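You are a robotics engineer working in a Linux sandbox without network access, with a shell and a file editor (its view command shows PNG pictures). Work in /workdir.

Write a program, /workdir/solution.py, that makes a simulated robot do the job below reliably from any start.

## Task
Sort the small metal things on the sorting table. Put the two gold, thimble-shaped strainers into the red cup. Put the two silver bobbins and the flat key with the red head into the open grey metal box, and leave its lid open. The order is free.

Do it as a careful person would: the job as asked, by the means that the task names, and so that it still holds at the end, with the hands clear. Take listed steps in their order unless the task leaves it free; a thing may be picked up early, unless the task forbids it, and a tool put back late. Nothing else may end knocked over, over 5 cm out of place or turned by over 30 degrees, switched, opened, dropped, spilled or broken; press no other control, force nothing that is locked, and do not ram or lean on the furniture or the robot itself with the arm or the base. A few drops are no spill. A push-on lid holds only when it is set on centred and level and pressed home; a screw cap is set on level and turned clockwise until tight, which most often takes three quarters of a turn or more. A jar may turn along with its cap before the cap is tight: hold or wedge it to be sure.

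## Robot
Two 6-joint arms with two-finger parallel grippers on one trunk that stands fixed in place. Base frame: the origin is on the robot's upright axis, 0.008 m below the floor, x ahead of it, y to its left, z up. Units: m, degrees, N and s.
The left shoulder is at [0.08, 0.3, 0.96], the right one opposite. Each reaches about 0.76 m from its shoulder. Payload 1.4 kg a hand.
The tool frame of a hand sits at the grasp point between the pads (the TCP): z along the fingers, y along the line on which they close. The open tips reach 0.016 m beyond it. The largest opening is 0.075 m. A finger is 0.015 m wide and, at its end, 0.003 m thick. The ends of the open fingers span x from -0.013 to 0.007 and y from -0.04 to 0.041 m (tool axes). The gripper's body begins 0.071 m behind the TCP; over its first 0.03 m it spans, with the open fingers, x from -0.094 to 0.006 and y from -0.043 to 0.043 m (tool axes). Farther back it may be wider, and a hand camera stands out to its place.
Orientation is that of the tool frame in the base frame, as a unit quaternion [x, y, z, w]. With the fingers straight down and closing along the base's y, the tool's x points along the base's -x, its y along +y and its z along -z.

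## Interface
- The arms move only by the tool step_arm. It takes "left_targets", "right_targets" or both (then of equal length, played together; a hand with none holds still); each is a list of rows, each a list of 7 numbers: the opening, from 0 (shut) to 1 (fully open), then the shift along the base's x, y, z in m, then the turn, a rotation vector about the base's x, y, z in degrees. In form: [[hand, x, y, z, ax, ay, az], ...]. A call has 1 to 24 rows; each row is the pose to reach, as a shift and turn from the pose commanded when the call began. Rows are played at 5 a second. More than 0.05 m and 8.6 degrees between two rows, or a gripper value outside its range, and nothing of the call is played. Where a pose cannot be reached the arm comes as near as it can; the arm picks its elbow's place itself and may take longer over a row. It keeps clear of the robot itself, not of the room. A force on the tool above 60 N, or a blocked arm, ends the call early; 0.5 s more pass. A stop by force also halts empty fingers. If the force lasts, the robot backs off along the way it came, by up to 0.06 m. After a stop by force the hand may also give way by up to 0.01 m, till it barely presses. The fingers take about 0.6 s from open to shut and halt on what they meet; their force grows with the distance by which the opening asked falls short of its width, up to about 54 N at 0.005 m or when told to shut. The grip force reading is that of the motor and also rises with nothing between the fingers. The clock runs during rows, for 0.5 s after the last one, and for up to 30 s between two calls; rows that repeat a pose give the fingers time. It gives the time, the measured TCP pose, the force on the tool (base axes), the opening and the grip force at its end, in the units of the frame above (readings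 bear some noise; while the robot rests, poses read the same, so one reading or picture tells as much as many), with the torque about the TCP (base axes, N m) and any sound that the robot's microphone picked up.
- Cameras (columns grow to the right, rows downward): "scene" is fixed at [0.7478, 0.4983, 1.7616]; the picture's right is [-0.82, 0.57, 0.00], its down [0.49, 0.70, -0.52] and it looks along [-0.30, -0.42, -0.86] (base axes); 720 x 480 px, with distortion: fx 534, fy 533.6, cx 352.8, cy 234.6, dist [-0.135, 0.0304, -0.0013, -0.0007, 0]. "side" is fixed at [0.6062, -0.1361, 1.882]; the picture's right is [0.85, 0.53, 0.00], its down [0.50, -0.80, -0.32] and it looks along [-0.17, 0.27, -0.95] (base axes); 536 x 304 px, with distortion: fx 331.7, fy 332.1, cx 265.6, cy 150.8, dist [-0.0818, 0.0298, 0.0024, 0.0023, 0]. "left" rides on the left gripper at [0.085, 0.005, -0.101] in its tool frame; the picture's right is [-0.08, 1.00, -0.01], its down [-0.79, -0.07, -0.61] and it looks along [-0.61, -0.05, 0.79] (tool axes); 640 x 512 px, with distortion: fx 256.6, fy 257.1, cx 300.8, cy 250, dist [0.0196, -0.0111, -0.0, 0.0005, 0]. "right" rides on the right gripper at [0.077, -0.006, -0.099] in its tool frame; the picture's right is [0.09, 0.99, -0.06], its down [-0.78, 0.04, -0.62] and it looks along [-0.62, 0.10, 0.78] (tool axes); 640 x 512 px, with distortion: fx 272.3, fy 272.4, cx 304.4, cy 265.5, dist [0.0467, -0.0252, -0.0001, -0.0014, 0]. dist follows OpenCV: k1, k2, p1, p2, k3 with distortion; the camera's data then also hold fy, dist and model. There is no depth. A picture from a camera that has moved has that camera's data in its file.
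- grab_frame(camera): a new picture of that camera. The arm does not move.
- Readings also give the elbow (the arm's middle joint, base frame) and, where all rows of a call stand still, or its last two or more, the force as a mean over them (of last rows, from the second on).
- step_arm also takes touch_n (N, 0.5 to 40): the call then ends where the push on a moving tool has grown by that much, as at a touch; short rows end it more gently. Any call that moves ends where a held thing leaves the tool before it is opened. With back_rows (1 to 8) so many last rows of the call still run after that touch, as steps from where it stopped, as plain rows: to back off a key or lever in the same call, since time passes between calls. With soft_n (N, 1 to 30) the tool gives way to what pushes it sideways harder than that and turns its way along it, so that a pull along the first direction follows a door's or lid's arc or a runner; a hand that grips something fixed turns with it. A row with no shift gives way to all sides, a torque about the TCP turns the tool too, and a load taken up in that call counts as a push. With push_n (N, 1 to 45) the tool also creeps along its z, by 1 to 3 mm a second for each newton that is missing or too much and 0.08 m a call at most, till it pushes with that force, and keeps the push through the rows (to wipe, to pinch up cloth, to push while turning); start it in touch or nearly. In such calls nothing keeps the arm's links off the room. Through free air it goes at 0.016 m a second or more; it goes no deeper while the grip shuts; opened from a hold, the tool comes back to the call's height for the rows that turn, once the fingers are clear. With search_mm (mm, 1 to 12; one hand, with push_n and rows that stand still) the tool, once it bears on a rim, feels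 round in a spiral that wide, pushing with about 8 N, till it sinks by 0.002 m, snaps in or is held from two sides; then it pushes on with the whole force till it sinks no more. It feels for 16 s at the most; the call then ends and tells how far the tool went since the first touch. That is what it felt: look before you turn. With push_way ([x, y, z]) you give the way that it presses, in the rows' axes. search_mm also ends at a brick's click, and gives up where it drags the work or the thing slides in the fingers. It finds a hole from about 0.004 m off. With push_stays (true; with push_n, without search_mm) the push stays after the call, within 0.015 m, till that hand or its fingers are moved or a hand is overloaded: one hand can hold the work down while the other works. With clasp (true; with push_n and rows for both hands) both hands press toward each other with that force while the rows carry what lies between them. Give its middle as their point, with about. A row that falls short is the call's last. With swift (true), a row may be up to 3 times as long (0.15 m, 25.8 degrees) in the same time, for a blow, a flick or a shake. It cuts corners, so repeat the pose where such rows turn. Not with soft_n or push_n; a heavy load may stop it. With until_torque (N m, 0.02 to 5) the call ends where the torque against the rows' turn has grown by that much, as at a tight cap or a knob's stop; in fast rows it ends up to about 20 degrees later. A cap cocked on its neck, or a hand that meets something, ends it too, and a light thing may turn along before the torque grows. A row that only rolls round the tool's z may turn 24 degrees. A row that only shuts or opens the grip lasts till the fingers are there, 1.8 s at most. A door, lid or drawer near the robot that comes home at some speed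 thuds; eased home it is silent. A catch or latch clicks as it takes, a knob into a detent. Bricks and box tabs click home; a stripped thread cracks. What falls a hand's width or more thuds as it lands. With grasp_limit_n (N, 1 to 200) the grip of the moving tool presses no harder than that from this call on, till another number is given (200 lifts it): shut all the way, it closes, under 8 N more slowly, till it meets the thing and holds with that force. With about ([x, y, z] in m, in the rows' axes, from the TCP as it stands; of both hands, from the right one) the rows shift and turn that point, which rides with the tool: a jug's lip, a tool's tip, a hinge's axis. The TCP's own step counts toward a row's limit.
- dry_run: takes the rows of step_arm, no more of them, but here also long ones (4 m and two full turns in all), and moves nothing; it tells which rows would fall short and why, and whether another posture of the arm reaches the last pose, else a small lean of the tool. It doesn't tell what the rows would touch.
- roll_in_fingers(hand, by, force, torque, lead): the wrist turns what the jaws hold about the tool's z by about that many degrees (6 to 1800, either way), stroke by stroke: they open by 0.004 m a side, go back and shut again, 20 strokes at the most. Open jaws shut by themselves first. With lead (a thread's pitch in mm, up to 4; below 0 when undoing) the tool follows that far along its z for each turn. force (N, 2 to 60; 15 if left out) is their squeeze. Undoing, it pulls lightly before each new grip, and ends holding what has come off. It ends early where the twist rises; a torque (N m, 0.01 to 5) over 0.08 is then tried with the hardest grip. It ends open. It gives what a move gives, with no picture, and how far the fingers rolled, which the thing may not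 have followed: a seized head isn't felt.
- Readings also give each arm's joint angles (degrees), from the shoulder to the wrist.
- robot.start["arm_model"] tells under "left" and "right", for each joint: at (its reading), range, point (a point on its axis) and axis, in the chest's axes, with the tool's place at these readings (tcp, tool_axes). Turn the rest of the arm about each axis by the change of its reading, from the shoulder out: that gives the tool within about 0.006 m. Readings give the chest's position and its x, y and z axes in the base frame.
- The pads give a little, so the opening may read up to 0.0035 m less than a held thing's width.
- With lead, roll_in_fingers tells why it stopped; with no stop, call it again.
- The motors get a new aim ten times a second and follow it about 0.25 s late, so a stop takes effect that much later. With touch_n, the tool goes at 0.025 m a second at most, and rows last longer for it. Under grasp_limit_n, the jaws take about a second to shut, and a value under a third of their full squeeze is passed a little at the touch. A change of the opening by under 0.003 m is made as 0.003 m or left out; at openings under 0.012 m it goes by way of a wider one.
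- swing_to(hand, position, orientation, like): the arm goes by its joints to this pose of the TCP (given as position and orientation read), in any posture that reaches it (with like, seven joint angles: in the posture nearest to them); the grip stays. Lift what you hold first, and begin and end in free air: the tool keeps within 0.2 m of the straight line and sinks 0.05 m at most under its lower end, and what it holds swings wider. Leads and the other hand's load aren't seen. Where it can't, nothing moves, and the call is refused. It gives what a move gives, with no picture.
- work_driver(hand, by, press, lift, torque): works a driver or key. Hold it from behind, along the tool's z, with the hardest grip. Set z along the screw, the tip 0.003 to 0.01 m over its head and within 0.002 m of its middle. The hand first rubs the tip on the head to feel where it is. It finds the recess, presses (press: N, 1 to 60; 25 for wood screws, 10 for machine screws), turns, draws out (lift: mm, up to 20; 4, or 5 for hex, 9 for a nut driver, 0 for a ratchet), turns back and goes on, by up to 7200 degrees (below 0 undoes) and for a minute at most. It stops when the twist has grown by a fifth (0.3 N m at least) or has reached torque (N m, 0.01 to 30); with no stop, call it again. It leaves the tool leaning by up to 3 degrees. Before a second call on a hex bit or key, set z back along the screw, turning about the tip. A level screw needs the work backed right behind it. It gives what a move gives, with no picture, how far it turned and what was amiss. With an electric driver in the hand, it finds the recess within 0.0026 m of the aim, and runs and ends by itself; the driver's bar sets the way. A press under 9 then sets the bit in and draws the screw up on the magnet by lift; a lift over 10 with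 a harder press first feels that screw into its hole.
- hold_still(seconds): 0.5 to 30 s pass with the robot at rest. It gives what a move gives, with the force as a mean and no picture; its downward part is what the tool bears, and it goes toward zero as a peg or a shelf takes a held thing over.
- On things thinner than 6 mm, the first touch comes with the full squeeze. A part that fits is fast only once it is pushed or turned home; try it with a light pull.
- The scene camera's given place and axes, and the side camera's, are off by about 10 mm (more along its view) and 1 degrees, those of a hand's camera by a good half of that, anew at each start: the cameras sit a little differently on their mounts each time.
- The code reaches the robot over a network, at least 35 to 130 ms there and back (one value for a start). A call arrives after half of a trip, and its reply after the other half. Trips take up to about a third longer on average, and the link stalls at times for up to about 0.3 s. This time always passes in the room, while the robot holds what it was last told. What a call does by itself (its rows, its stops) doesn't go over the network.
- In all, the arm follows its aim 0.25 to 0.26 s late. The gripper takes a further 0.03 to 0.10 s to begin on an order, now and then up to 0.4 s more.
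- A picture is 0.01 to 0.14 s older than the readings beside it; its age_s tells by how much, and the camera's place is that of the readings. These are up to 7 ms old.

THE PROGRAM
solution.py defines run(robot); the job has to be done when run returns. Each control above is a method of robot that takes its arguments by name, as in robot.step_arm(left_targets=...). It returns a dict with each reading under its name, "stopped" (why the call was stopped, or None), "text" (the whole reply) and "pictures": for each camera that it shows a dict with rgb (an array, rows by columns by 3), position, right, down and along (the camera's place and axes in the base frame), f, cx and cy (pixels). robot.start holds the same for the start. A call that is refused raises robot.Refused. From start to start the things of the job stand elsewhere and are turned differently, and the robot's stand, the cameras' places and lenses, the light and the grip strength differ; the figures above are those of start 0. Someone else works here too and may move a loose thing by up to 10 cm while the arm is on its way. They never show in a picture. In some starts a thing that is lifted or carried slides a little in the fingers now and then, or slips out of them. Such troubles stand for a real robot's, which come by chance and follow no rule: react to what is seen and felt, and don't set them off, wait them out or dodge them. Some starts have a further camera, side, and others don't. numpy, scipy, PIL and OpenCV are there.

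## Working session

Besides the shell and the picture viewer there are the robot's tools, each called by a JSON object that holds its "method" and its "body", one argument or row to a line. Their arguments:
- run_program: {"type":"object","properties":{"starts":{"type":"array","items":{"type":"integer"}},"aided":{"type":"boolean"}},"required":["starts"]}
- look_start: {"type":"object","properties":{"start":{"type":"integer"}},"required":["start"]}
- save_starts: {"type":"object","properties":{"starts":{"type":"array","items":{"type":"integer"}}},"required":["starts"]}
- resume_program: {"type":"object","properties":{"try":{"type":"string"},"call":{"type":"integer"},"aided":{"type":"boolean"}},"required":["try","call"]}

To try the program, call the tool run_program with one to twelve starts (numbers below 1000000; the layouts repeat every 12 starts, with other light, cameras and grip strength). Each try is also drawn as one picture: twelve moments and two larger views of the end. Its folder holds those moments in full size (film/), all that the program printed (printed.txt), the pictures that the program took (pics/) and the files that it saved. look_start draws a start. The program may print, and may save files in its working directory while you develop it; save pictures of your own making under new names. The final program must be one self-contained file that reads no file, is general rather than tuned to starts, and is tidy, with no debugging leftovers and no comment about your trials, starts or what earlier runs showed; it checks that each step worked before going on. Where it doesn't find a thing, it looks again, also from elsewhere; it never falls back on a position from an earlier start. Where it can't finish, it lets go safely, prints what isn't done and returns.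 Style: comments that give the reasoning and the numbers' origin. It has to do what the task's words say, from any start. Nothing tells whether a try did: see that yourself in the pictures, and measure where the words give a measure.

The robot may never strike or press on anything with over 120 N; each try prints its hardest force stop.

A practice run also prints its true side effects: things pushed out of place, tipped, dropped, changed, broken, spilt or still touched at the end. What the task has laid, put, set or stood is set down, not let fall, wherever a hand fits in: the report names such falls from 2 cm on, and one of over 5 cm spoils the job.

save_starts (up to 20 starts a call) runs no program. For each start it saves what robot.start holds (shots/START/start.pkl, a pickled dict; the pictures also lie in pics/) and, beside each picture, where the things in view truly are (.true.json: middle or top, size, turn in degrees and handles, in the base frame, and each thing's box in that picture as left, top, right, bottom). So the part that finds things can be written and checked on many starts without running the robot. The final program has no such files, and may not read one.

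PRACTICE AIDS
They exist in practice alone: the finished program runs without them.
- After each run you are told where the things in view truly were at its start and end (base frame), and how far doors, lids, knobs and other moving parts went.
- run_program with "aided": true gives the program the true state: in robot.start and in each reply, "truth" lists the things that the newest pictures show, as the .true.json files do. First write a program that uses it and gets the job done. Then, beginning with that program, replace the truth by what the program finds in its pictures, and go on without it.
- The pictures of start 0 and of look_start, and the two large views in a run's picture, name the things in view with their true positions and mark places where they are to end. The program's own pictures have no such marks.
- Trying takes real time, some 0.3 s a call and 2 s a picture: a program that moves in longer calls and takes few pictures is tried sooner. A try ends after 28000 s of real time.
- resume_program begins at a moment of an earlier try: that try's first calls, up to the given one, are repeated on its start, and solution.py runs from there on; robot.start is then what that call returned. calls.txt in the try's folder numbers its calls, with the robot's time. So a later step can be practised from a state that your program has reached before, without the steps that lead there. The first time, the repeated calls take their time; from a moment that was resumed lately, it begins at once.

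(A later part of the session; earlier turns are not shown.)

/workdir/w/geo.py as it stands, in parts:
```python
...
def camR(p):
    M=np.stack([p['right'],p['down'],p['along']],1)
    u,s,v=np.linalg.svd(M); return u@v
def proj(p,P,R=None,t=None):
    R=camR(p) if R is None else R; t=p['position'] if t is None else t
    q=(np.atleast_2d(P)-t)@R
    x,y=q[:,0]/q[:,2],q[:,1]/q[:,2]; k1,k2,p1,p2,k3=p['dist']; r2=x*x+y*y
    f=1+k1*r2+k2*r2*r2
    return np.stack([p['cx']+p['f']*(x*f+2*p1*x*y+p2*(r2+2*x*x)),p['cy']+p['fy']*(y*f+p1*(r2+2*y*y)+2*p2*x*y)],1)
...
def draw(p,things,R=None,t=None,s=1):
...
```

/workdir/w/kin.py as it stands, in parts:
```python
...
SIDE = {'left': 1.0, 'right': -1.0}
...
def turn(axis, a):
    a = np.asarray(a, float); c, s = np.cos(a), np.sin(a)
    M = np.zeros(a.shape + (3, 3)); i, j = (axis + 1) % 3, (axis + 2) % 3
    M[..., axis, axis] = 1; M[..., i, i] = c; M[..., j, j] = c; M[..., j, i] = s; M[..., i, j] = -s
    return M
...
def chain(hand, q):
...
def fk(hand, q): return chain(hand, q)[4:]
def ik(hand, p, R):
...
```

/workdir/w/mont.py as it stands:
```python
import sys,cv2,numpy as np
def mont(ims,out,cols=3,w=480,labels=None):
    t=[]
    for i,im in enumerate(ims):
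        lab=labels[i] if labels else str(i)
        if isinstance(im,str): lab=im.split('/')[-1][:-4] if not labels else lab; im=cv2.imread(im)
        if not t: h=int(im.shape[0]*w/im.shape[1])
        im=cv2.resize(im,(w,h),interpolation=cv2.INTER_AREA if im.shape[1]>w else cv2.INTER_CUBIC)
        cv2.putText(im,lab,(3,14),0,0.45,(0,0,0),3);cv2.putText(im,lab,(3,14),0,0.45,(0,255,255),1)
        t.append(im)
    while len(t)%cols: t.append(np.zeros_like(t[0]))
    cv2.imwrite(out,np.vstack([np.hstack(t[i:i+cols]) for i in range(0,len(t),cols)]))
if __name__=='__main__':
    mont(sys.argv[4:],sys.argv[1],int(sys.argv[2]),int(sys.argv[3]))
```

{"method": "run_program", "body": {
  "starts": [0,3,10],
  "aided": true
}}

```text
start 0: the program ran to its end; ended at 205 s after 189 calls; force stops 0; side effects: none; picture: runs/003_start0/film.png
truly, at the start (base frame, m): inlet strainer middle [0.537, -0.001, 0.892], turned -53.0 degrees; coin cup middle [0.675, 0.017, 0.893], turned 60.0 degrees; inlet strainer middle [0.489, -0.16, 0.888], turned -150.0 degrees; bobbin middle [0.511, 0.119, 0.878], turned -85.0 degrees; cash box middle [0.561, 0.344, 0.894], turned -88.0 degrees; bobbin middle [0.449, 0.374, 0.874], turned 17.0 degrees; coin drawer key middle [0.423, 0.219, 0.871], turned -168.0 degrees; amenity tray middle [0.522, 0.06, 0.875], turned -81.0 degrees; cash box lid middle [0.69, 0.349, 1.001], turned to 105.0 degrees (shut 0.0, open 105.0); table napkin middle [0.465, 0.712, 0.886], its own corners [[0.482, 0.802, 0.868], [0.547, 0.669, 0.905], [0.467, 0.58, 0.87], [0.42, 0.737, 0.868]], 35% lying open; ticket printer print key middle [0.746, 0.341, 0.916], slid to -0.0 (shut 0.0, open 0.003)
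truly, at the end (base frame, m): inlet strainer middle [0.537, -0.001, 0.892], turned -53.0 degrees; coin cup middle [0.675, 0.017, 0.893], turned 60.0 degrees; inlet strainer middle [0.489, -0.16, 0.888], turned -150.0 degrees; bobbin middle [0.511, 0.119, 0.878], turned -85.0 degrees; cash box middle [0.561, 0.344, 0.894], turned -88.0 degrees; bobbin middle [0.449, 0.374, 0.874], turned 17.0 degrees; coin drawer key middle [0.423, 0.219, 0.871], turned -168.0 degrees; table napkin middle [0.465, 0.712, 0.886], its own corners [[0.482, 0.802, 0.868], [0.547, 0.669, 0.905], [0.467, 0.58, 0.87], [0.42, 0.737, 0.868]], 35% lying open; cash box lid middle [0.69, 0.349, 1.001], turned to 105.0 degrees (shut 0.0, open 105.0)
truly, parts that move: cash box lid turns from 0 (shut) to 105 (open) degrees: 105 at the start, 105 to 105 on the way, 105 at the end; ticket printer print key slides from 0 (shut) to 3 (open) mm: -0 at the start, -0 to -0 on the way, -0 at the end; laundry scale tare button slides from 0 (shut) to 2 (open) mm: -0 at the start, -0 to -0 on the way, -0 at the end; ticket printer lid turns from 0 (shut) to 100 (open) degrees: -0 at the start, -0 to -0 on the way, -0 at the end
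8 -0.1] [-4.6, -0.7, -2.6] 0.0748 None []
right [ 0.513 -0.126  1.024] err [0.8 0.6 0.4] [ 0.3 -0.2  0. ] [-3.5, -0.7, 0.0] 0.0748 None []
right [ 0.465 -0.012  0.978] err [-1.6  3.2  7.6] [ 0.7  0.5 -0. ] [0.2, -0.9, 1.7] 0.0748 None []
right [ 0.465 -0.012  0.978] err [-1.   0.6 -4. ] [-0.3  0.4 -0.2] [5.9, 1.9, 2.3] 0.0748 None []
right [ 0.498 -0.102  0.988] err [ 0.1 -1.5 -1.5] [-0.9 -0.4  0.3] [3.6, 0.1, 2.4] 0.0748 None []
right [ 0.498 -0.102  0.988] err [ 0.7  0.1 -0.3] [-0.1 -0.3  0.3] [0.2, 0.4, 1.2] 0.0748 None []
right [ 0.538 -0.076  1.019] err [ 0.5  1.8 -1.4] [ 0.1  0.7 -0.3] [-13.6, -0.2, -5.2] 0.0748 None []
right [ 0.538 -0.076  1.019] err [ 1.9  0.9 -6. ] [0.2 0.6 0.1] [1.9, 0.7, 1.3] 0.0748 None []
right [ 0.481 -0.08   1.098] err [ 1.  -1.4 -3.5] [0.1 0.3 0.6] [-0.8, -0.6, -3.1] 0.0748 None []
right [ 0.481 -0.08   1.098] err [-0.8 -0.6  1.4] [-0.  -0.2 -0.3] [3.2, -0.4, -0.2] 0.0748 None []
right [ 0.44  -0.321  1.114] err [-3.3  0.6  6. ] [-0.9 -0.7 -0.4] [-2.9, 2.8, -2.9] 0.0748 None []
right [ 0.44  -0.321  1.114] err [0.1 0.5 1.1] [-0.3  0.2 -0.1] [1.5, -0.1, 2.7] 0.0748 None []
right [ 0.413 -0.149  0.987] err [1.3 1.6 3.3] [1.2 0.3 0. ] [1.4, 0.0, 1.6] 0.0748 None []
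right [ 0.413 -0.149  0.987] err [ 0.3 -1.6 -2.3] [-0.3  0.1  0. ] [-0.2, -0.3, 0.0] 0.0748 None []
right [ 0.447 -0.321  1.003] err [ 1.   0.6 -5.9] [0.1 1.  0. ] [3.8, 0.1, 0.8] 0.0224 None []
right [ 0.447 -0.321  1.003] err [0.9 0.6 0.1] [-0.2  0.1  0.2] [1.4, 0.0, 0.8] 0.0224 None []
right [ 0.628 -0.285  1.004] err [-3.4 -2.8  7.6] [-0.5 -1.3  0.2] [-5.1, -0.7, -1.4] 0.0224 None []
right [ 0.628 -0.285  1.004] err [ 0.5  0.3 -1.2] [-0.1  0.1 -0. ] [-6.5, -1.1, -1.4] 0.0224 None []
right [ 0.445 -0.188  1.114] err [  2.8   1.5 -10.8] [0.4 1.4 0.2] [1.0, -0.5, -2.4] 0.0452 None []
right [ 0.445 -0.188  1.114] err [-0.5  0.5 -0. ] [ 0.1 -0.3 -0.2] [-0.1, -0.3, -2.7] 0.0452 None []
right [ 0.402 -0.132  1.007] err [-0.7  1.1  9.4] [ 0.5 -0.7  0.3] [0.0, -0.6, -0.2] 0.0452 None []
right [ 0.402 -0.132  1.007] err [0.3 0.8 2.2] [ 0.4 -0.3  0.1] [-0.2, -0.7, 1.9] 0.0452 None []
right [ 0.495 -0.116  0.984] err [-3.5 -0.4 -2.9] [-0.9  1.   0.3] [-3.4, -1.9, -0.3] 0.0452 None []
right [ 0.495 -0.116  0.984] err [ 1.  -1.3 -1.4] [-0.1  0.1 -0.4] [-2.1, -0.9, -0.4] 0.0452 None []
right [ 0.45 -0.3   1.1 ] err [ 2.3 -3.3  0.8] [ 0.6 -0.9 -0.8] [-4.4, 1.8, -4.3] 0.0452 None []
right [ 0.3  -0.42  1.05] err [ 2.7  0.4 -1.5] [-0.1  0.5  0.5] [1.7, -1.0, 2.3] 0.0452 None []

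start 3: the program ran to its end; ended at 188 s after 189 calls; force stops 0; side effects: none; picture: runs/003_start3/film.png
truly, at the start (base frame, m): inlet strainer middle [0.494, -0.063, 0.888], turned -114.0 degrees; coin cup middle [0.681, -0.1, 0.889], turned 79.0 degrees; inlet strainer middle [0.509, -0.249, 0.884], turned -50.0 degrees; bobbin middle [0.508, 0.016, 0.874], turned 59.0 degrees; cash box middle [0.61, 0.217, 0.892], turned -94.0 degrees; bobbin middle [0.494, 0.33, 0.87], turned -139.0 degrees; coin drawer key middle [0.469, 0.234, 0.867], turned 91.0 degrees; amenity tray middle [0.52, -0.033, 0.871], turned -105.0 degrees; table napkin middle [0.556, 0.593, 0.882], its own corners [[0.583, 0.681, 0.864], [0.632, 0.541, 0.901], [0.543, 0.462, 0.866], [0.514, 0.623, 0.864]], 35% lying open; cash box lid middle [0.749, 0.207, 1.008], turned to 105.0 degrees (shut 0.0, open 105.0); ticket printer print key middle [0.794, 0.194, 0.912], slid to -0.0 (shut 0.0, open 0.003); laundry scale tare button middle [0.814, -0.213, 0.928], slid to -0.0 (shut 0.0, open 0.002)
truly, at the end (base frame, m): inlet strainer middle [0.536, -0.035, 0.888], turned -114.0 degrees; coin cup middle [0.681, -0.1, 0.889], turned 79.0 degrees; inlet strainer middle [0.509, -0.249, 0.884], turned -50.0 degrees; bobbin middle [0.508, 0.016, 0.874], turned 59.0 degrees; cash box middle [0.61, 0.217, 0.892], turned -94.0 degrees; bobbin middle [0.494, 0.33, 0.87], turned -139.0 degrees; coin drawer key middle [0.469, 0.234, 0.867], turned 91.0 degrees; table napkin middle [0.556, 0.593, 0.882], its own corners [[0.583, 0.681, 0.864], [0.632, 0.541, 0.901], [0.543, 0.462, 0.866], [0.514, 0.623, 0.864]], 35% lying open
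truly, parts that move: cash box lid turns from 0 (shut) to 105 (open) degrees: 105 at the start, 105 to 105 on the way, 105 at the end; ticket printer print key slides from 0 (shut) to 3 (open) mm: -0 at the start, -0 to -0 on the way, -0 at the end; laundry scale tare button slides from 0 (shut) to 2 (open) mm: -0 at the start, -0 to -0 on the way, -0 at the end; ticket printer lid turns from 0 (shut) to 100 (open) degrees: -0 at the start, -0 to -0 on the way, -0 at the end
] [-0.  -0.5 -0.3] [0.3, -0.6, 0.0] 0.0747 None []
right [ 0.513 -0.126  1.024] err [ 1.3 -0.6 -0.5] [ 0.1 -0.1 -0. ] [1.0, -0.6, 1.4] 0.0747 None []
right [ 0.465 -0.012  0.978] err [-2.5  3.8  4.5] [0.5 1.  0.1] [-1.9, 0.4, 0.4] 0.0747 None []
right [ 0.465 -0.012  0.978] err [ 1.2  0.9 -1.3] [-0.3 -0.1  0. ] [1.6, 0.3, 1.6] 0.0747 None []
right [ 0.498 -0.102  0.988] err [-0.2 -3.2 -1.1] [-0.7 -0.4 -0.2] [0.3, -0.7, 0.9] 0.0747 None []
right [ 0.498 -0.102  0.988] err [-0.  -0.1  0.6] [ 0.  -0.2  0.1] [0.6, -0.7, 1.0] 0.0747 None []
right [ 0.538 -0.076  1.019] err [-4.1  2.4 -1.3] [-0.3  0.9  0.4] [-4.8, -0.3, -2.4] 0.0747 None []
right [ 0.538 -0.076  1.019] err [ 2.3 -0.   0.1] [ 0.2 -0.3 -0.1] [0.7, 0.4, 1.2] 0.0747 None []
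right [ 0.481 -0.08   1.098] err [ 4.4 -2.8 -6.9] [0.1 0.5 0.2] [7.8, 1.1, 3.5] 0.0747 None []
right [ 0.481 -0.08   1.098] err [-0.4  0.5  0. ] [ 0.3 -0.  -0.2] [4.5, -0.6, 3.1] 0.0747 None []
right [ 0.44  -0.321  1.114] err [-2.9 -0.4  6.3] [-1.  -0.7 -0.2] [2.3, -1.5, 3.1] 0.0747 None []
right [ 0.44  -0.321  1.114] err [-0.6  0.5  0.8] [-0.2 -0.2  0.1] [0.0, -0.4, 1.8] 0.0747 None []
right [ 0.413 -0.149  0.987] err [1.8 2.4 4.3] [0.8 0.2 0.1] [0.1, 0.4, 2.2] 0.0747 None []
right [ 0.413 -0.149  0.987] err [-0.4  0.3 -2.6] [-0.   0.6 -0.1] [-0.3, 0.1, 1.7] 0.0747 None []
right [ 0.447 -0.321  1.003] err [ 2.7  0.  -4.7] [-0.4  0.6  0.3] [1.9, -0.3, 0.2] 0.0222 None []
right [ 0.447 -0.321  1.003] err [-0.4 -0.1 -0.8] [-0.4 -0.2 -0.2] [3.7, -1.6, 0.2] 0.0222 None []
right [ 0.628 -0.285  1.004] err [-2.3 -4.   3.8] [ 0.1 -0.8 -0. ] [-5.7, 0.1, -1.2] 0.0222 None []
right [ 0.628 -0.285  1.004] err [0.4 0.7 1.6] [ 0.  -0.2  0.3] [-5.0, -0.9, -0.8] 0.0222 None []
right [ 0.445 -0.188  1.114] err [  1.8   1.3 -10.8] [0.2 1.1 0. ] [1.7, 3.0, 1.5] 0.0452 None []
right [ 0.445 -0.188  1.114] err [0.2 0.8 0.3] [ 0.5 -0.1  0. ] [0.9, -1.3, -2.5] 0.0452 None []
right [ 0.402 -0.132  1.007] err [-3.9 -2.8  5.6] [ 0.2 -0.3  0.3] [-2.6, -3.4, -2.3] 0.0452 None []
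right [ 0.402 -0.132  1.007] err [-0.8  0.5  1.6] [-0.   0.2 -0. ] [-2.7, -3.7, -1.4] 0.0452 None []
right [ 0.495 -0.116  0.984] err [-0.1  5.   3.2] [0.2 0.2 0.1] [-2.5, -1.4, 0.5] 0.0452 None []
right [ 0.495 -0.116  0.984] err [ 2.9  0.5 -2.7] [-0.  -0.2 -0.3] [1.9, 2.2, 1.4] 0.0452 None []
right [ 0.45 -0.3   1.1 ] err [-1.7 -5.5 -2.7] [-0.3 -1.  -0.3] [-4.3, -0.7, -3.5] 0.0452 None []
right [ 0.3  -0.42  1.05] err [4.3 2.2 3.1] [0.  0.2 0.1] [3.3, -0.5, 0.8] 0.0452 None []

start 10: the program ran to its end; ended at 189 s after 189 calls; force stops 0; side effects: none; picture: runs/003_start10/film.png
truly, at the start (base frame, m): inlet strainer middle [0.545, -0.082, 0.893], turned 47.0 degrees; coin cup middle [0.705, -0.039, 0.894], turned 161.0 degrees; inlet strainer middle [0.602, -0.285, 0.889], turned -122.0 degrees; bobbin middle [0.54, 0.03, 0.879], turned -128.0 degrees; cash box middle [0.637, 0.203, 0.893], turned -96.0 degrees; bobbin middle [0.497, 0.24, 0.875], turned -158.0 degrees; coin drawer key middle [0.483, 0.13, 0.872], turned -109.0 degrees; table napkin middle [0.588, 0.587, 0.887], its own corners [[0.619, 0.674, 0.869], [0.663, 0.533, 0.906], [0.571, 0.457, 0.871], [0.548, 0.618, 0.869]], 35% lying open; amenity tray middle [0.537, -0.041, 0.876], turned -89.0 degrees; cash box lid middle [0.758, 0.19, 0.994], turned to 105.0 degrees (shut 0.0, open 105.0); ticket printer print key middle [0.812, 0.179, 0.917], slid to -0.0 (shut 0.0, open 0.003)
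truly, at the end (base frame, m): inlet strainer middle [0.545, -0.082, 0.893], turned 47.0 degrees; coin cup middle [0.705, -0.039, 0.894], turned 161.0 degrees; inlet strainer middle [0.602, -0.285, 0.889], turned -122.0 degrees; bobbin middle [0.54, 0.03, 0.879], turned -128.0 degrees; cash box middle [0.637, 0.203, 0.893], turned -96.0 degrees; bobbin middle [0.497, 0.24, 0.875], turned -158.0 degrees; coin drawer key middle [0.483, 0.13, 0.872], turned -109.0 degrees; table napkin middle [0.588, 0.587, 0.887], its own corners [[0.619, 0.674, 0.869], [0.663, 0.533, 0.906], [0.571, 0.457, 0.871], [0.548, 0.618, 0.869]], 35% lying open
truly, parts that move: cash box lid turns from 0 (shut) to 105 (open) degrees: 105 at the start, 105 to 105 on the way, 105 at the end; ticket printer print key slides from 0 (shut) to 3 (open) mm: -0 at the start, -0 to -0 on the way, -0 at the end; ticket printer lid turns from 0 (shut) to 100 (open) degrees: -0 at the start, -0 to -0 on the way, -0 at the end; laundry scale tare button slides from 0 (shut) to 2 (open) mm: -0 at the start, -0 to -0 on the way, -0 at the end
[-6.5, 0.3, -3.8] 0.0749 None []
right [ 0.513 -0.126  1.024] err [ 0.9 -0.3  0.7] [ 0.2  0.1 -0.2] [-5.1, -0.8, -1.9] 0.0749 None []
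right [ 0.465 -0.012  0.978] err [-1.9  2.8  4.8] [0.1 0.4 0.2] [-1.6, -0.9, 1.1] 0.0749 None []
right [ 0.465 -0.012  0.978] err [-1.4  1.1  0.8] [0.1 0.2 0.4] [-0.7, 0.7, 2.2] 0.0749 None []
right [ 0.498 -0.102  0.988] err [ 1.9 -2.6 -6. ] [-0.9 -0.2 -0.3] [-8.7, -0.6, -3.1] 0.0749 None []
right [ 0.498 -0.102  0.988] err [ 0.1 -0.2 -2.8] [-0.1  0.1 -0.1] [-4.5, 0.0, -2.0] 0.0749 None []
right [ 0.538 -0.076  1.019] err [-1.3  0.9  3.2] [-0.1  0.1  0.3] [-6.4, -0.1, -2.4] 0.0749 None []
right [ 0.538 -0.076  1.019] err [0.5 1.4 1.5] [ 0.  -0.2  0.4] [0.0, 0.6, 0.9] 0.0749 None []
right [ 0.481 -0.08   1.098] err [ 2.7 -0.4 -9.9] [0.4 0.4 0.1] [1.8, 0.4, 0.7] 0.0749 None []
right [ 0.481 -0.08   1.098] err [-0.9 -1.2  4.7] [ 0.4 -0.3 -0.3] [-3.4, -1.8, -3.3] 0.0749 None []
right [ 0.44  -0.321  1.114] err [-1.2 -0.7 -0.7] [-0.9  0.2 -0.4] [-1.1, 1.6, -1.9] 0.0749 None []
right [ 0.44  -0.321  1.114] err [-0.7  1.3  1.9] [-0.  -0.1 -0.1] [-3.8, 3.0, -3.2] 0.0749 None []
right [ 0.413 -0.149  0.987] err [1.3 0.2 5.8] [1.2 0.  0.3] [3.2, -0.2, 1.9] 0.0749 None []
right [ 0.413 -0.149  0.987] err [ 0.1 -0.5 -2.5] [-0.1  0.3  0.2] [0.4, -1.1, 1.8] 0.0749 None []
right [ 0.447 -0.321  1.003] err [-0.4  1.6 -5.3] [-0.   1.1 -0.3] [0.5, 0.0, 0.1] 0.0228 None []
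right [ 0.447 -0.321  1.003] err [-0.3 -0.8 -2.7] [-0.3  0.3  0.1] [1.1, 0.3, -0.5] 0.0228 None []
right [ 0.628 -0.285  1.004] err [-0.8 -1.2  8.6] [-0.5 -1.5  0.2] [-2.7, -0.1, 0.2] 0.0228 None []
right [ 0.628 -0.285  1.004] err [ 0.3 -0.5 -0.8] [-0.2 -0.2 -0.1] [-4.0, -0.7, -0.2] 0.0228 None []
right [ 0.445 -0.188  1.114] err [  2.1   1.8 -10.8] [0.6 0.9 0.7] [0.7, -1.5, -2.3] 0.0449 None []
right [ 0.445 -0.188  1.114] err [-0.7 -0.8  3.3] [ 0.3 -0.3 -0.3] [-1.4, -1.6, -3.5] 0.0449 None []
right [ 0.402 -0.132  1.007] err [-2.3 -0.4  5. ] [ 0.2 -0.3  0.1] [-3.9, -5.5, -3.6] 0.0449 None []
right [ 0.402 -0.132  1.007] err [0.2 0.7 1.6] [ 0.2 -0.3 -0. ] [-1.3, -1.4, 0.0] 0.0449 None []
right [ 0.495 -0.116  0.984] err [-1.7  1.6 -0.8] [-0.3  0.3  0.4] [-3.8, -2.4, 1.0] 0.0449 None []
right [ 0.495 -0.116  0.984] err [ 0.8  0.7 -0.9] [0.  0.1 0.1] [-1.0, -0.5, -0.2] 0.0449 None []
right [ 0.45 -0.3   1.1 ] err [ 1.5 -3.2  2. ] [-0.4 -1.1 -0.7] [-4.3, 0.1, -3.5] 0.0449 None []
right [ 0.3  -0.42  1.05] err [ 2.1 -1.7 -3.6] [ 0.   0.7 -0. ] [2.0, -0.5, 1.6] 0.0449 None []
```

```bash
cd /workdir/w; cat > ba0.py <<'EOF'
import pickle,sys,time
from kin import *; from geo import *
np.set_printoptions(suppress=True,precision=2,linewidth=170)
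def K(p): return np.array([[p['f'],0,p['cx']],[0,p['fy'],p['cy']],[0,0,1]])
def load(run,h):
    L=pickle.load(open(f'../runs/{run}/log.pkl','rb'))
    F=[]
    sift=cv2.SIFT_create(2500,contrastThreshold=0.015)
    for e in L[1:]:
        if e[0]!=h: continue
        r,p=e[1],e[2]
        R=Rot.from_quat(r[h+'_orientation']).as_matrix(); t=np.array(r[h+'_position']); g=r[h+'_finger_gap']
        mask=np.full(p['rgb'].shape[:2],255,np.uint8)
        for s in(-1,1):
            P=np.array([[.016,g/2-.01,.024],[.016,g/2+.016,.024],[-.02,g/2-.01,.02],[.016,g/2+.045,-.07],[.016,g/2-.01,-.07],[-.08,g/2-.01,-.07],[-.08,g/2+.04,-.07]])*[1,s,1]
            cv2.fillConvexPoly(mask,cv2.convexHull(proj(p,P@R.T+t).astype(np.int32)),0)
        mask[370:]=0
        kp,d=sift.detectAndCompute(cv2.cvtColor(p['rgb'],cv2.COLOR_RGB2GRAY),mask)
        d=np.sqrt(d/d.sum(1,keepdims=True))
        uv=np.array([k.pt for k in kp])-0.25; xy=cv2.undistortPoints(uv[:,None],K(p),np.array(p['dist']))[:,0]
        ray=np.c_[xy,np.ones(len(xy))]; ray/=np.linalg.norm(ray,axis=1,keepdims=True)
        F.append(dict(p=p,r=r,R=R,t=t,uv=uv,ray=ray,d=d,size=np.array([k.size for k in kp]),truth=e[3],mask=mask))
    # mount
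    Rm=Rot.from_matrix([f['R'].T@camR(f['p']) for f in F]).mean().as_matrix(); tm=np.median([f['R'].T@(f['p']['position']-f['t']) for f in F],0)
    for f in F:
        f['R']=camR(f['p'])@Rm.T; f['t']=f['p']['position']-f['R']@tm; f['q']=ik(h,f['t'],f['R'])[0]
    M=[]
    for i in range(len(F)):
        for j in range(i):
            a,b=F[i],F[j]; S=a['d']@b['d'].T
            k=S.argmax(1); s1=S[np.arange(len(k)),k]; back=S.argmax(0); S[np.arange(len(k)),k]=0; s2=S.max(1)
            ok=(np.sqrt(2-2*s1)<0.75*np.sqrt(2-2*s2))&(back[k]==np.arange(len(k)))
            ia=np.where(ok)[0]; ib=k[ok]
            if len(ia)<15: continue
            xa=a['ray'][ia]; xb=b['ray'][ib]
            E,inl=cv2.findEssentialMat(xa[:,:2]/xa[:,2:],xb[:,:2]/xb[:,2:],np.eye(3),cv2.USAC_MAGSAC,0.999,1.0/260)
            if inl is None or inl.sum()<15: continue
            inl=inl[:,0]>0
            M.append((i,j,ia[inl],ib[inl]))
    for f in F: del f['d']
    return dict(F=F,M=M,Rm=Rm,tm=tm,T=L[0][1]['truth'],h=h)
if __name__=='__main__':
  for run in sys.argv[1:]:
    for h in SIDE:
        D=load(run,h); print(run,h,len(D['M']),sum(len(m[2]) for m in D['M']),np.mean([len(f['uv']) for f in D['F']]))
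        pickle.dump(D,open(f'D_{run}_{h}.pkl','wb'))
EOF
time python3 ba0.py 003_start0 003_start3 003_start10
cat > ba1.py <<'EOF'
from ba0 import *
from scipy.optimize import least_squares
import scipy.sparse as sp
from scipy.sparse.csgraph import connected_components
def tracks(D):
    F=D['F']; off=np.cumsum([0]+[len(f['uv']) for f in F])
    a=np.concatenate([off[i]+ia for i,j,ia,ib in D['M']]); b=np.concatenate([off[j]+ib for i,j,ia,ib in D['M']])
    n,lab=connected_components(sp.coo_matrix((np.ones(len(a)),(a,b)),shape=(off[-1],)*2),directed=False)
    fr=np.repeat(np.arange(len(F)),np.diff(off)); ray=np.concatenate([f['ray'] for f in F]); size=np.concatenate([f['size'] for f in F])
    cnt=np.bincount(lab); dup=np.bincount(np.unique(lab*100+fr)//100,minlength=n)!=cnt
    ok=(cnt[lab]>=3)&~dup[lab]
    return fr[ok],np.unique(lab[ok],return_inverse=True)[1],ray[ok],size[ok]
def tri(Rc,tc,fr,pt,ray,w):
    d=np.einsum('nij,nj->ni',Rc[fr],ray); o=tc[fr]; n=pt.max()+1
    A=np.eye(3)-d[:,:,None]*d[:,None,:]; ww=w**2
    S=sp.csr_matrix((np.ones(len(pt)),(pt,np.arange(len(pt)))))
    for it in range(2):
        Aw=A*ww[:,None,None]
        X=np.linalg.solve((S@Aw.reshape(-1,9)).reshape(-1,3,3)+1e-9*np.eye(3),(S@np.einsum('nij,nj->ni',Aw,o))[...,None])[...,0]
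        v=X[pt]-o; L=np.linalg.norm(v,axis=1); ww=(w/np.maximum(L,.05))**2
    return X,(v/L[:,None]-d)*260
def grav(h,q):
    sh,el,wr,w,p,R=chain(h,q); com=w+R@[0,0,.06]
    ms=[(1.47,(sh+el)/2),(0.98,(el+wr)/2),(0.47,(wr+w)/2),(0.4,w),(0.7,com)]
    ax=turn(2,q[:,0])[...,1]; g=np.array([0,0,-9.81]); out=[]
    pitch=q[:,1]+q[:,2]+q[:,3]; a5=-(turn(2,q[:,0])@turn(1,pitch))[...,0]
    for o,a,k in((sh,ax,0),(el,ax,1),(wr,ax,2),(w,a5,4)):
        out.append(sum((np.cross(c-o,m*g)*a).sum(1) for m,c in ms[k:]))
    return np.stack([0*out[0]]+out+[0*out[0]],1)
def solve(fun,x0,obs,prior,iters=6):
    fr,pt,ray,size=obs; w0=1/np.sqrt(1+(size/5)**2); w=w0.copy(); x=x0.copy()
    for sc in [8,4,2,1,.7,.7,.7,.7,.7,.7][:iters+3]:
        e=np.linalg.norm(tri(*fun(x),fr,pt,ray,w)[1],axis=1)
        emax=np.zeros(pt.max()+1); np.maximum.at(emax,pt,e)
        w=w0/np.sqrt(1+(e*w0/sc)**2)*np.where(emax[pt]>sc*15,1e-3,1)
        f=lambda x:np.r_[(tri(*fun(x),fr,pt,ray,w)[1]*w[:,None]).ravel()/.4,x/prior]
        r=f(x); J=np.stack([(f(x+np.eye(len(x))[k]*1e-6)-r)/1e-6 for k in range(len(x))],1)
        x=x-np.linalg.solve(J.T@J,J.T@r)
    X,e=tri(*fun(x),fr,pt,ray,w)
    return x,np.linalg.norm(e,axis=1),np.sqrt(np.diag(np.linalg.inv(J.T@J))),X
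def model(D):
    h=D['h']; Q=np.array([f['q'] for f in D['F']]); G=grav(h,Q)
    def fun(x):
        q=Q+x[:6]+G*x[12:18]
        if len(x)>18: q=q+x[18:].reshape(-1,6)
        p,R=fk(h,q)
        return R@Rot.from_rotvec(x[9:12]).as_matrix()@D['Rm'], p+R@(D['tm']+x[6:9])
    return fun,Q,G
if __name__=='__main__':
  for run in sys.argv[1:]:
    for h in SIDE:
        D=pickle.load(open(f'D_{run}_{h}.pkl','rb')); obs=tracks(D); fun,Q,G=model(D)
        print('==',run,h,len(obs[0]),obs[1].max(),'raw',np.median(np.linalg.norm(tri(*fun(np.zeros(18)),*obs[:3],np.ones(len(obs[0])))[1],axis=1)))
        for sag in(1e-7,.01):
            prior=np.r_[[.05]*6,[.005]*3,[.01]*3,[sag]*6]
            x,e,sd,X=solve(fun,np.zeros(18),obs,prior)
            sc=np.r_[[57.3]*6,[1000]*3,[57.3]*9]
            print('med',np.median(e).round(3),x*sc); 
        print('   sd    ',sd*sc)
        D['x']=x; pickle.dump(D,open(f'D_{run}_{h}.pkl','wb'))
EOF
time python3 ba1.py 003_start0 003_start3 003_start10
```

```text
003_start0 left 141 4703 639.8666666666667
003_start0 right 140 8244 974.2
003_start3 left 108 4054 829.1333333333333
003_start3 right 123 5506 1058.9333333333334
003_start10 left 78 2511 766.8
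003_start10 right 130 5624 852.2
== 003_start0 left 2993 707 raw 1.2061298951371904
med 0.526 [ 0.37  1.11 -0.33 -1.62  0.38  0.83 -3.88 -0.87  4.28  0.5  -0.17  0.05  0.    0.    0.    0.    0.    0.  ]
med 0.515 [ 0.39  0.3  -0.39 -1.4   0.41  0.82 -4.37 -0.98  7.58  0.48 -0.19  0.06  0.    0.04  0.06  0.26  1.07  0.  ]
   sd     [1.26 0.1  0.21 0.1  0.02 0.55 0.2  1.21 0.3  0.01 0.02 0.55 0.57 0.   0.02 0.03 0.08 0.57]
== 003_start0 right 4291 984 raw 2.463232635664735
med 0.495 [-17.81   0.98  -0.84   1.65   1.    -3.59  -6.86  -4.27  -5.63   0.34  -0.53  -0.02   0.     0.     0.    -0.     0.     0.  ]
med 0.467 [-2.   -0.06 -2.65  2.67  0.89 -3.61 -8.46 -5.17 -0.2   0.34 -0.48  0.01  0.    0.04  0.36 -0.21  1.81  0.  ]
   sd     [1.02 0.11 0.22 0.09 0.01 0.55 0.35 1.12 0.39 0.02 0.02 0.55 0.57 0.   0.02 0.04 0.07 0.57]
== 003_start3 left 2619 661 raw 2.8100110533937706
med 0.514 [-0.81  1.14 -0.22  3.42 -1.09 -1.84  3.78 -1.61 -1.51 -0.48  0.03 -0.01  0.    0.    0.    0.    0.    0.  ]
med 0.496 [-0.81  0.33 -0.69  3.7  -1.1  -1.76  2.95 -1.48  0.98 -0.45  0.02 -0.02  0.    0.05  0.14  0.07  1.12  0.  ]
   sd     [1.29 0.12 0.27 0.11 0.02 0.54 0.27 1.29 0.34 0.02 0.02 0.54 0.57 0.01 0.03 0.04 0.09 0.57]
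== 003_start3 right 3441 835 raw 3.4266281297679795
med 0.515 [ 0.75  1.06 -0.43 -2.7  -2.63 -3.72  0.16  1.01  2.56  0.36 -0.4  -0.18  0.    0.    0.    0.    0.    0.  ]
med 0.458 [ 0.36 -0.36 -2.   -1.82 -2.71 -3.72 -0.95  0.22  7.69  0.4  -0.41 -0.15  0.    0.05  0.39 -0.23  1.67  0.  ]
   sd     [1.23 0.12 0.25 0.11 0.02 0.54 0.41 1.27 0.41 0.02 0.02 0.54 0.57 0.   0.03 0.05 0.07 0.57]
== 003_start10 left 1593 407 raw 2.7803919749901547
med 0.544 [ 0.07  1.14 -0.74  4.11 -0.16 -2.06  3.64  3.95 -5.08 -0.88  0.24 -0.19  0.    0.    0.    0.    0.    0.  ]
med 0.537 [ 0.06  0.67 -0.74  4.09 -0.12 -2.05  3.28  3.97 -2.74 -0.87  0.21 -0.19  0.    0.03  0.05  0.23  0.81  0.  ]
   sd     [1.55 0.17 0.42 0.18 0.03 0.54 0.34 1.28 0.55 0.03 0.03 0.54 0.57 0.01 0.05 0.07 0.14 0.57]
== 003_start10 right 3326 808 raw 1.5825788782045316
med 0.491 [-0.57  1.15 -0.33  1.83 -0.74  0.46 -4.3   2.88  8.59 -0.07 -0.13 -0.05  0.    0.    0.    0.    0.    0.  ]
med 0.442 [-0.46 -0.17 -2.49  2.85 -0.77  0.44 -4.87  2.34 13.9  -0.01 -0.19 -0.04  0.    0.05  0.44 -0.16  1.87  0.  ]
   sd     [1.19 0.11 0.24 0.1  0.02 0.55 0.33 1.19 0.36 0.02 0.02 0.55 0.57 0.   0.03 0.05 0.07 0.57]
real	0m36.819s
user	1m3.537s
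sys	0m2.919s

real	0m2.744s
user	0m2.736s
sys	0m0.161s
```

```bash
cd /workdir/w; cat > ba2.py <<'EOF'
from ba1 import *
from mont import mont
ims=[]
for run,h in(('003_start3','left'),('003_start3','right'),('003_start10','left')):
    D=pickle.load(open(f'D_{run}_{h}.pkl','rb')); obs=tracks(D); fun,Q,G=model(D)
    Rc,tc=fun(D['x'])
    for i in (3,12,22):
        ims.append(draw(D['F'][i]['p'],D['F'][i]['truth'],Rc[i],tc[i])[:400])
    if h=='right':
        prior=np.r_[[.05]*6,[.005]*3,[.01]*3,[.01]*6,[.005]*180]
        x,e,sd,X=solve(fun,np.r_[D['x'],np.zeros(180)],obs,prior,3)
        print(np.median(e)); dq=x[18:].reshape(-1,6)+G*x[12:18]
        print(np.c_[np.degrees(dq),G[:,1:5]])
        print(np.degrees(sd[18:].reshape(-1,6).mean(0)))
mont(ims,'m.png',3,600)
EOF
python3 ba2.py
```

```text
0.2104456238554148
[[-0.11  0.18  0.51 -0.02  0.1  -0.07  6.81  5.19  0.48  0.09]
 [-0.02  0.18  0.57  0.1  -0.19  0.02  8.11  5.6   0.71 -0.04]
 [ 0.13  0.23  0.61  0.02  0.09  0.01  9.09  5.52  0.82 -0.  ]
 [ 0.09  0.33  0.52 -0.03 -0.03 -0.16  8.92  5.16  0.62  0.  ]
 [-0.02  0.15  0.64  0.07  0.1  -0.04  8.95  5.37  0.46  0.06]
 [ 0.    0.28  0.55  0.02 -0.03  0.   10.49  5.27  0.2  -0.05]
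 [-0.04  0.42  0.57 -0.02  0.06 -0.01  9.66  5.58  0.58  0.13]
 [ 0.09  0.36  0.55  0.04  0.27 -0.07 10.59  5.79  0.96  0.12]
 [-0.04  0.36  0.61  0.04 -0.09  0.01 11.48  5.43  0.66  0.04]
 [ 0.15  0.17  0.65  0.33 -0.08 -0.02 10.31  6.02  0.95 -0.  ]
 [ 0.04  0.33  0.51  0.13 -0.03  0.15  8.49  5.89  0.81  0.05]
 [ 0.1   0.24  0.74  0.   -0.01  0.03  7.74  6.17  1.07  0.03]
 [-0.17  0.1   0.73  0.1  -0.11 -0.02  7.19  5.93  0.93 -0.09]
 [-0.04  0.18  0.62  0.15  0.12  0.01  7.4   5.94  0.9   0.11]
 [ 0.03  0.08  0.71  0.01  0.18 -0.06  3.89  6.09  1.05  0.05]
 [ 0.2   0.22  0.55  0.06 -0.16  0.07  7.55  5.76  0.7  -0.05]
 [ 0.08  0.22  0.55  0.01  0.03 -0.05  8.97  5.47  0.37 -0.03]
 [ 0.14  0.17  0.71  0.02 -0.2   0.06  9.29  5.78  0.69 -0.15]
 [-0.09  0.27  0.61 -0.09 -0.28  0.19 10.    5.65  0.61 -0.26]
 [-0.03  0.17  0.6   0.12 -0.13  0.   10.09  5.67  0.58 -0.21]
 [-0.12  0.33  0.48  0.02 -0.19  0.   10.51  5.38  0.35 -0.26]
 [-0.01  0.33  0.54  0.08 -0.14  0.05 11.16  5.46  0.52 -0.28]
 [-0.11  0.25  0.55 -0.01 -0.22  0.11  9.39  5.21  0.69 -0.21]
 [ 0.05  0.17  0.59  0.01 -0.24  0.01  7.36  5.08  0.45 -0.29]
 [-0.17  0.16  0.57  0.09 -0.07 -0.05  6.69  5.62  0.55 -0.25]
 [-0.03  0.24  0.46  0.16 -0.06 -0.07  5.61  5.84  0.76 -0.21]
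 [-0.14  0.22  0.68  0.17 -0.01  0.01 10.44  6.17  1.07 -0.05]
 [-0.03  0.2   0.63  0.    0.12  0.01  5.68  5.76  0.93  0.14]
 [-0.04  0.22  0.45  0.09  0.19 -0.03  7.58  5.4   0.32  0.24]
 [ 0.11  0.21  0.67  0.02  0.29 -0.15  8.98  5.73  0.65  0.23]]
[0.13 0.16 0.2  0.18 0.13 0.13]
```

View /workdir/w/m.png

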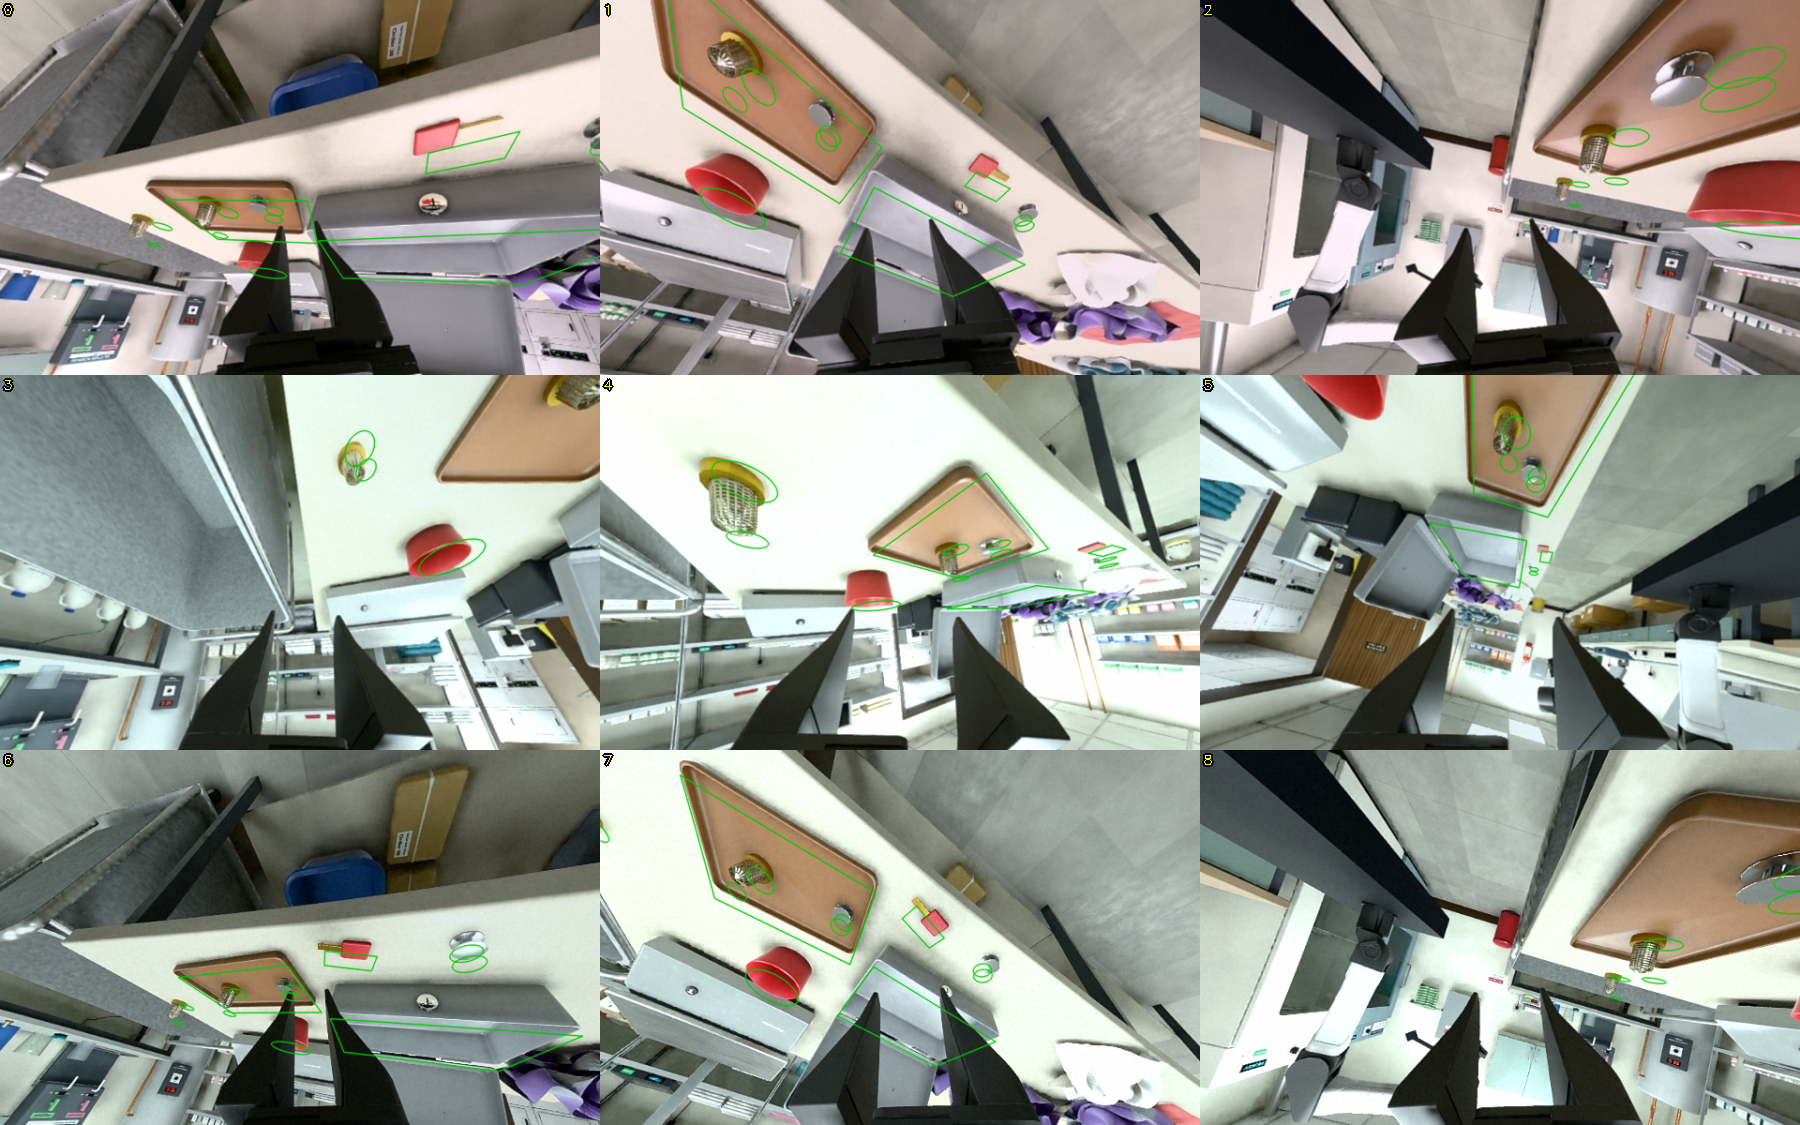

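```bash
cd /workdir/w; cat > crop.py <<'EOF'
from ba1 import *
from mont import mont
out={}
for run in('003_start0','003_start3','003_start10'):
  for h in SIDE:
    D=pickle.load(open(f'D_{run}_{h}.pkl','rb'))
    for i,f in enumerate(D['F']):
        for t in f['truth']:
            if t['name'] in('bobbin','inlet strainer','coin drawer key','coin cup'):
                p=f['p']; q=(np.array(t['centre'])-p['position'])@camR(p); uv=proj(p,t['centre'])[0]
                r=int(260*max(t['size'])/q[2]*1.0)+8
                if q[2]>.05 and r<uv[0]<640-r and r<uv[1]<330 and f['mask'][int(uv[1]),int(uv[0])]:
                    out.setdefault(t['name'],[]).append((np.linalg.norm(q),f'{run[9:]}{h[0]}{i}',p['rgb'][int(uv[1])-r:int(uv[1])+r,int(uv[0])-r:int(uv[0])+r,::-1][::-1,::-1]))
ims=[];lab=[]
for n,v in out.items():
    v.sort(key=lambda x:x[0]); k=16 if n=='bobbin' else 8
    for x in v[:2*k:2]: ims.append(x[2]); lab.append(x[1]+' %.2f'%x[0])
mont(ims,'m.png',8,200,lab)
EOF
python3 crop.py
```

```text
(no output)
```

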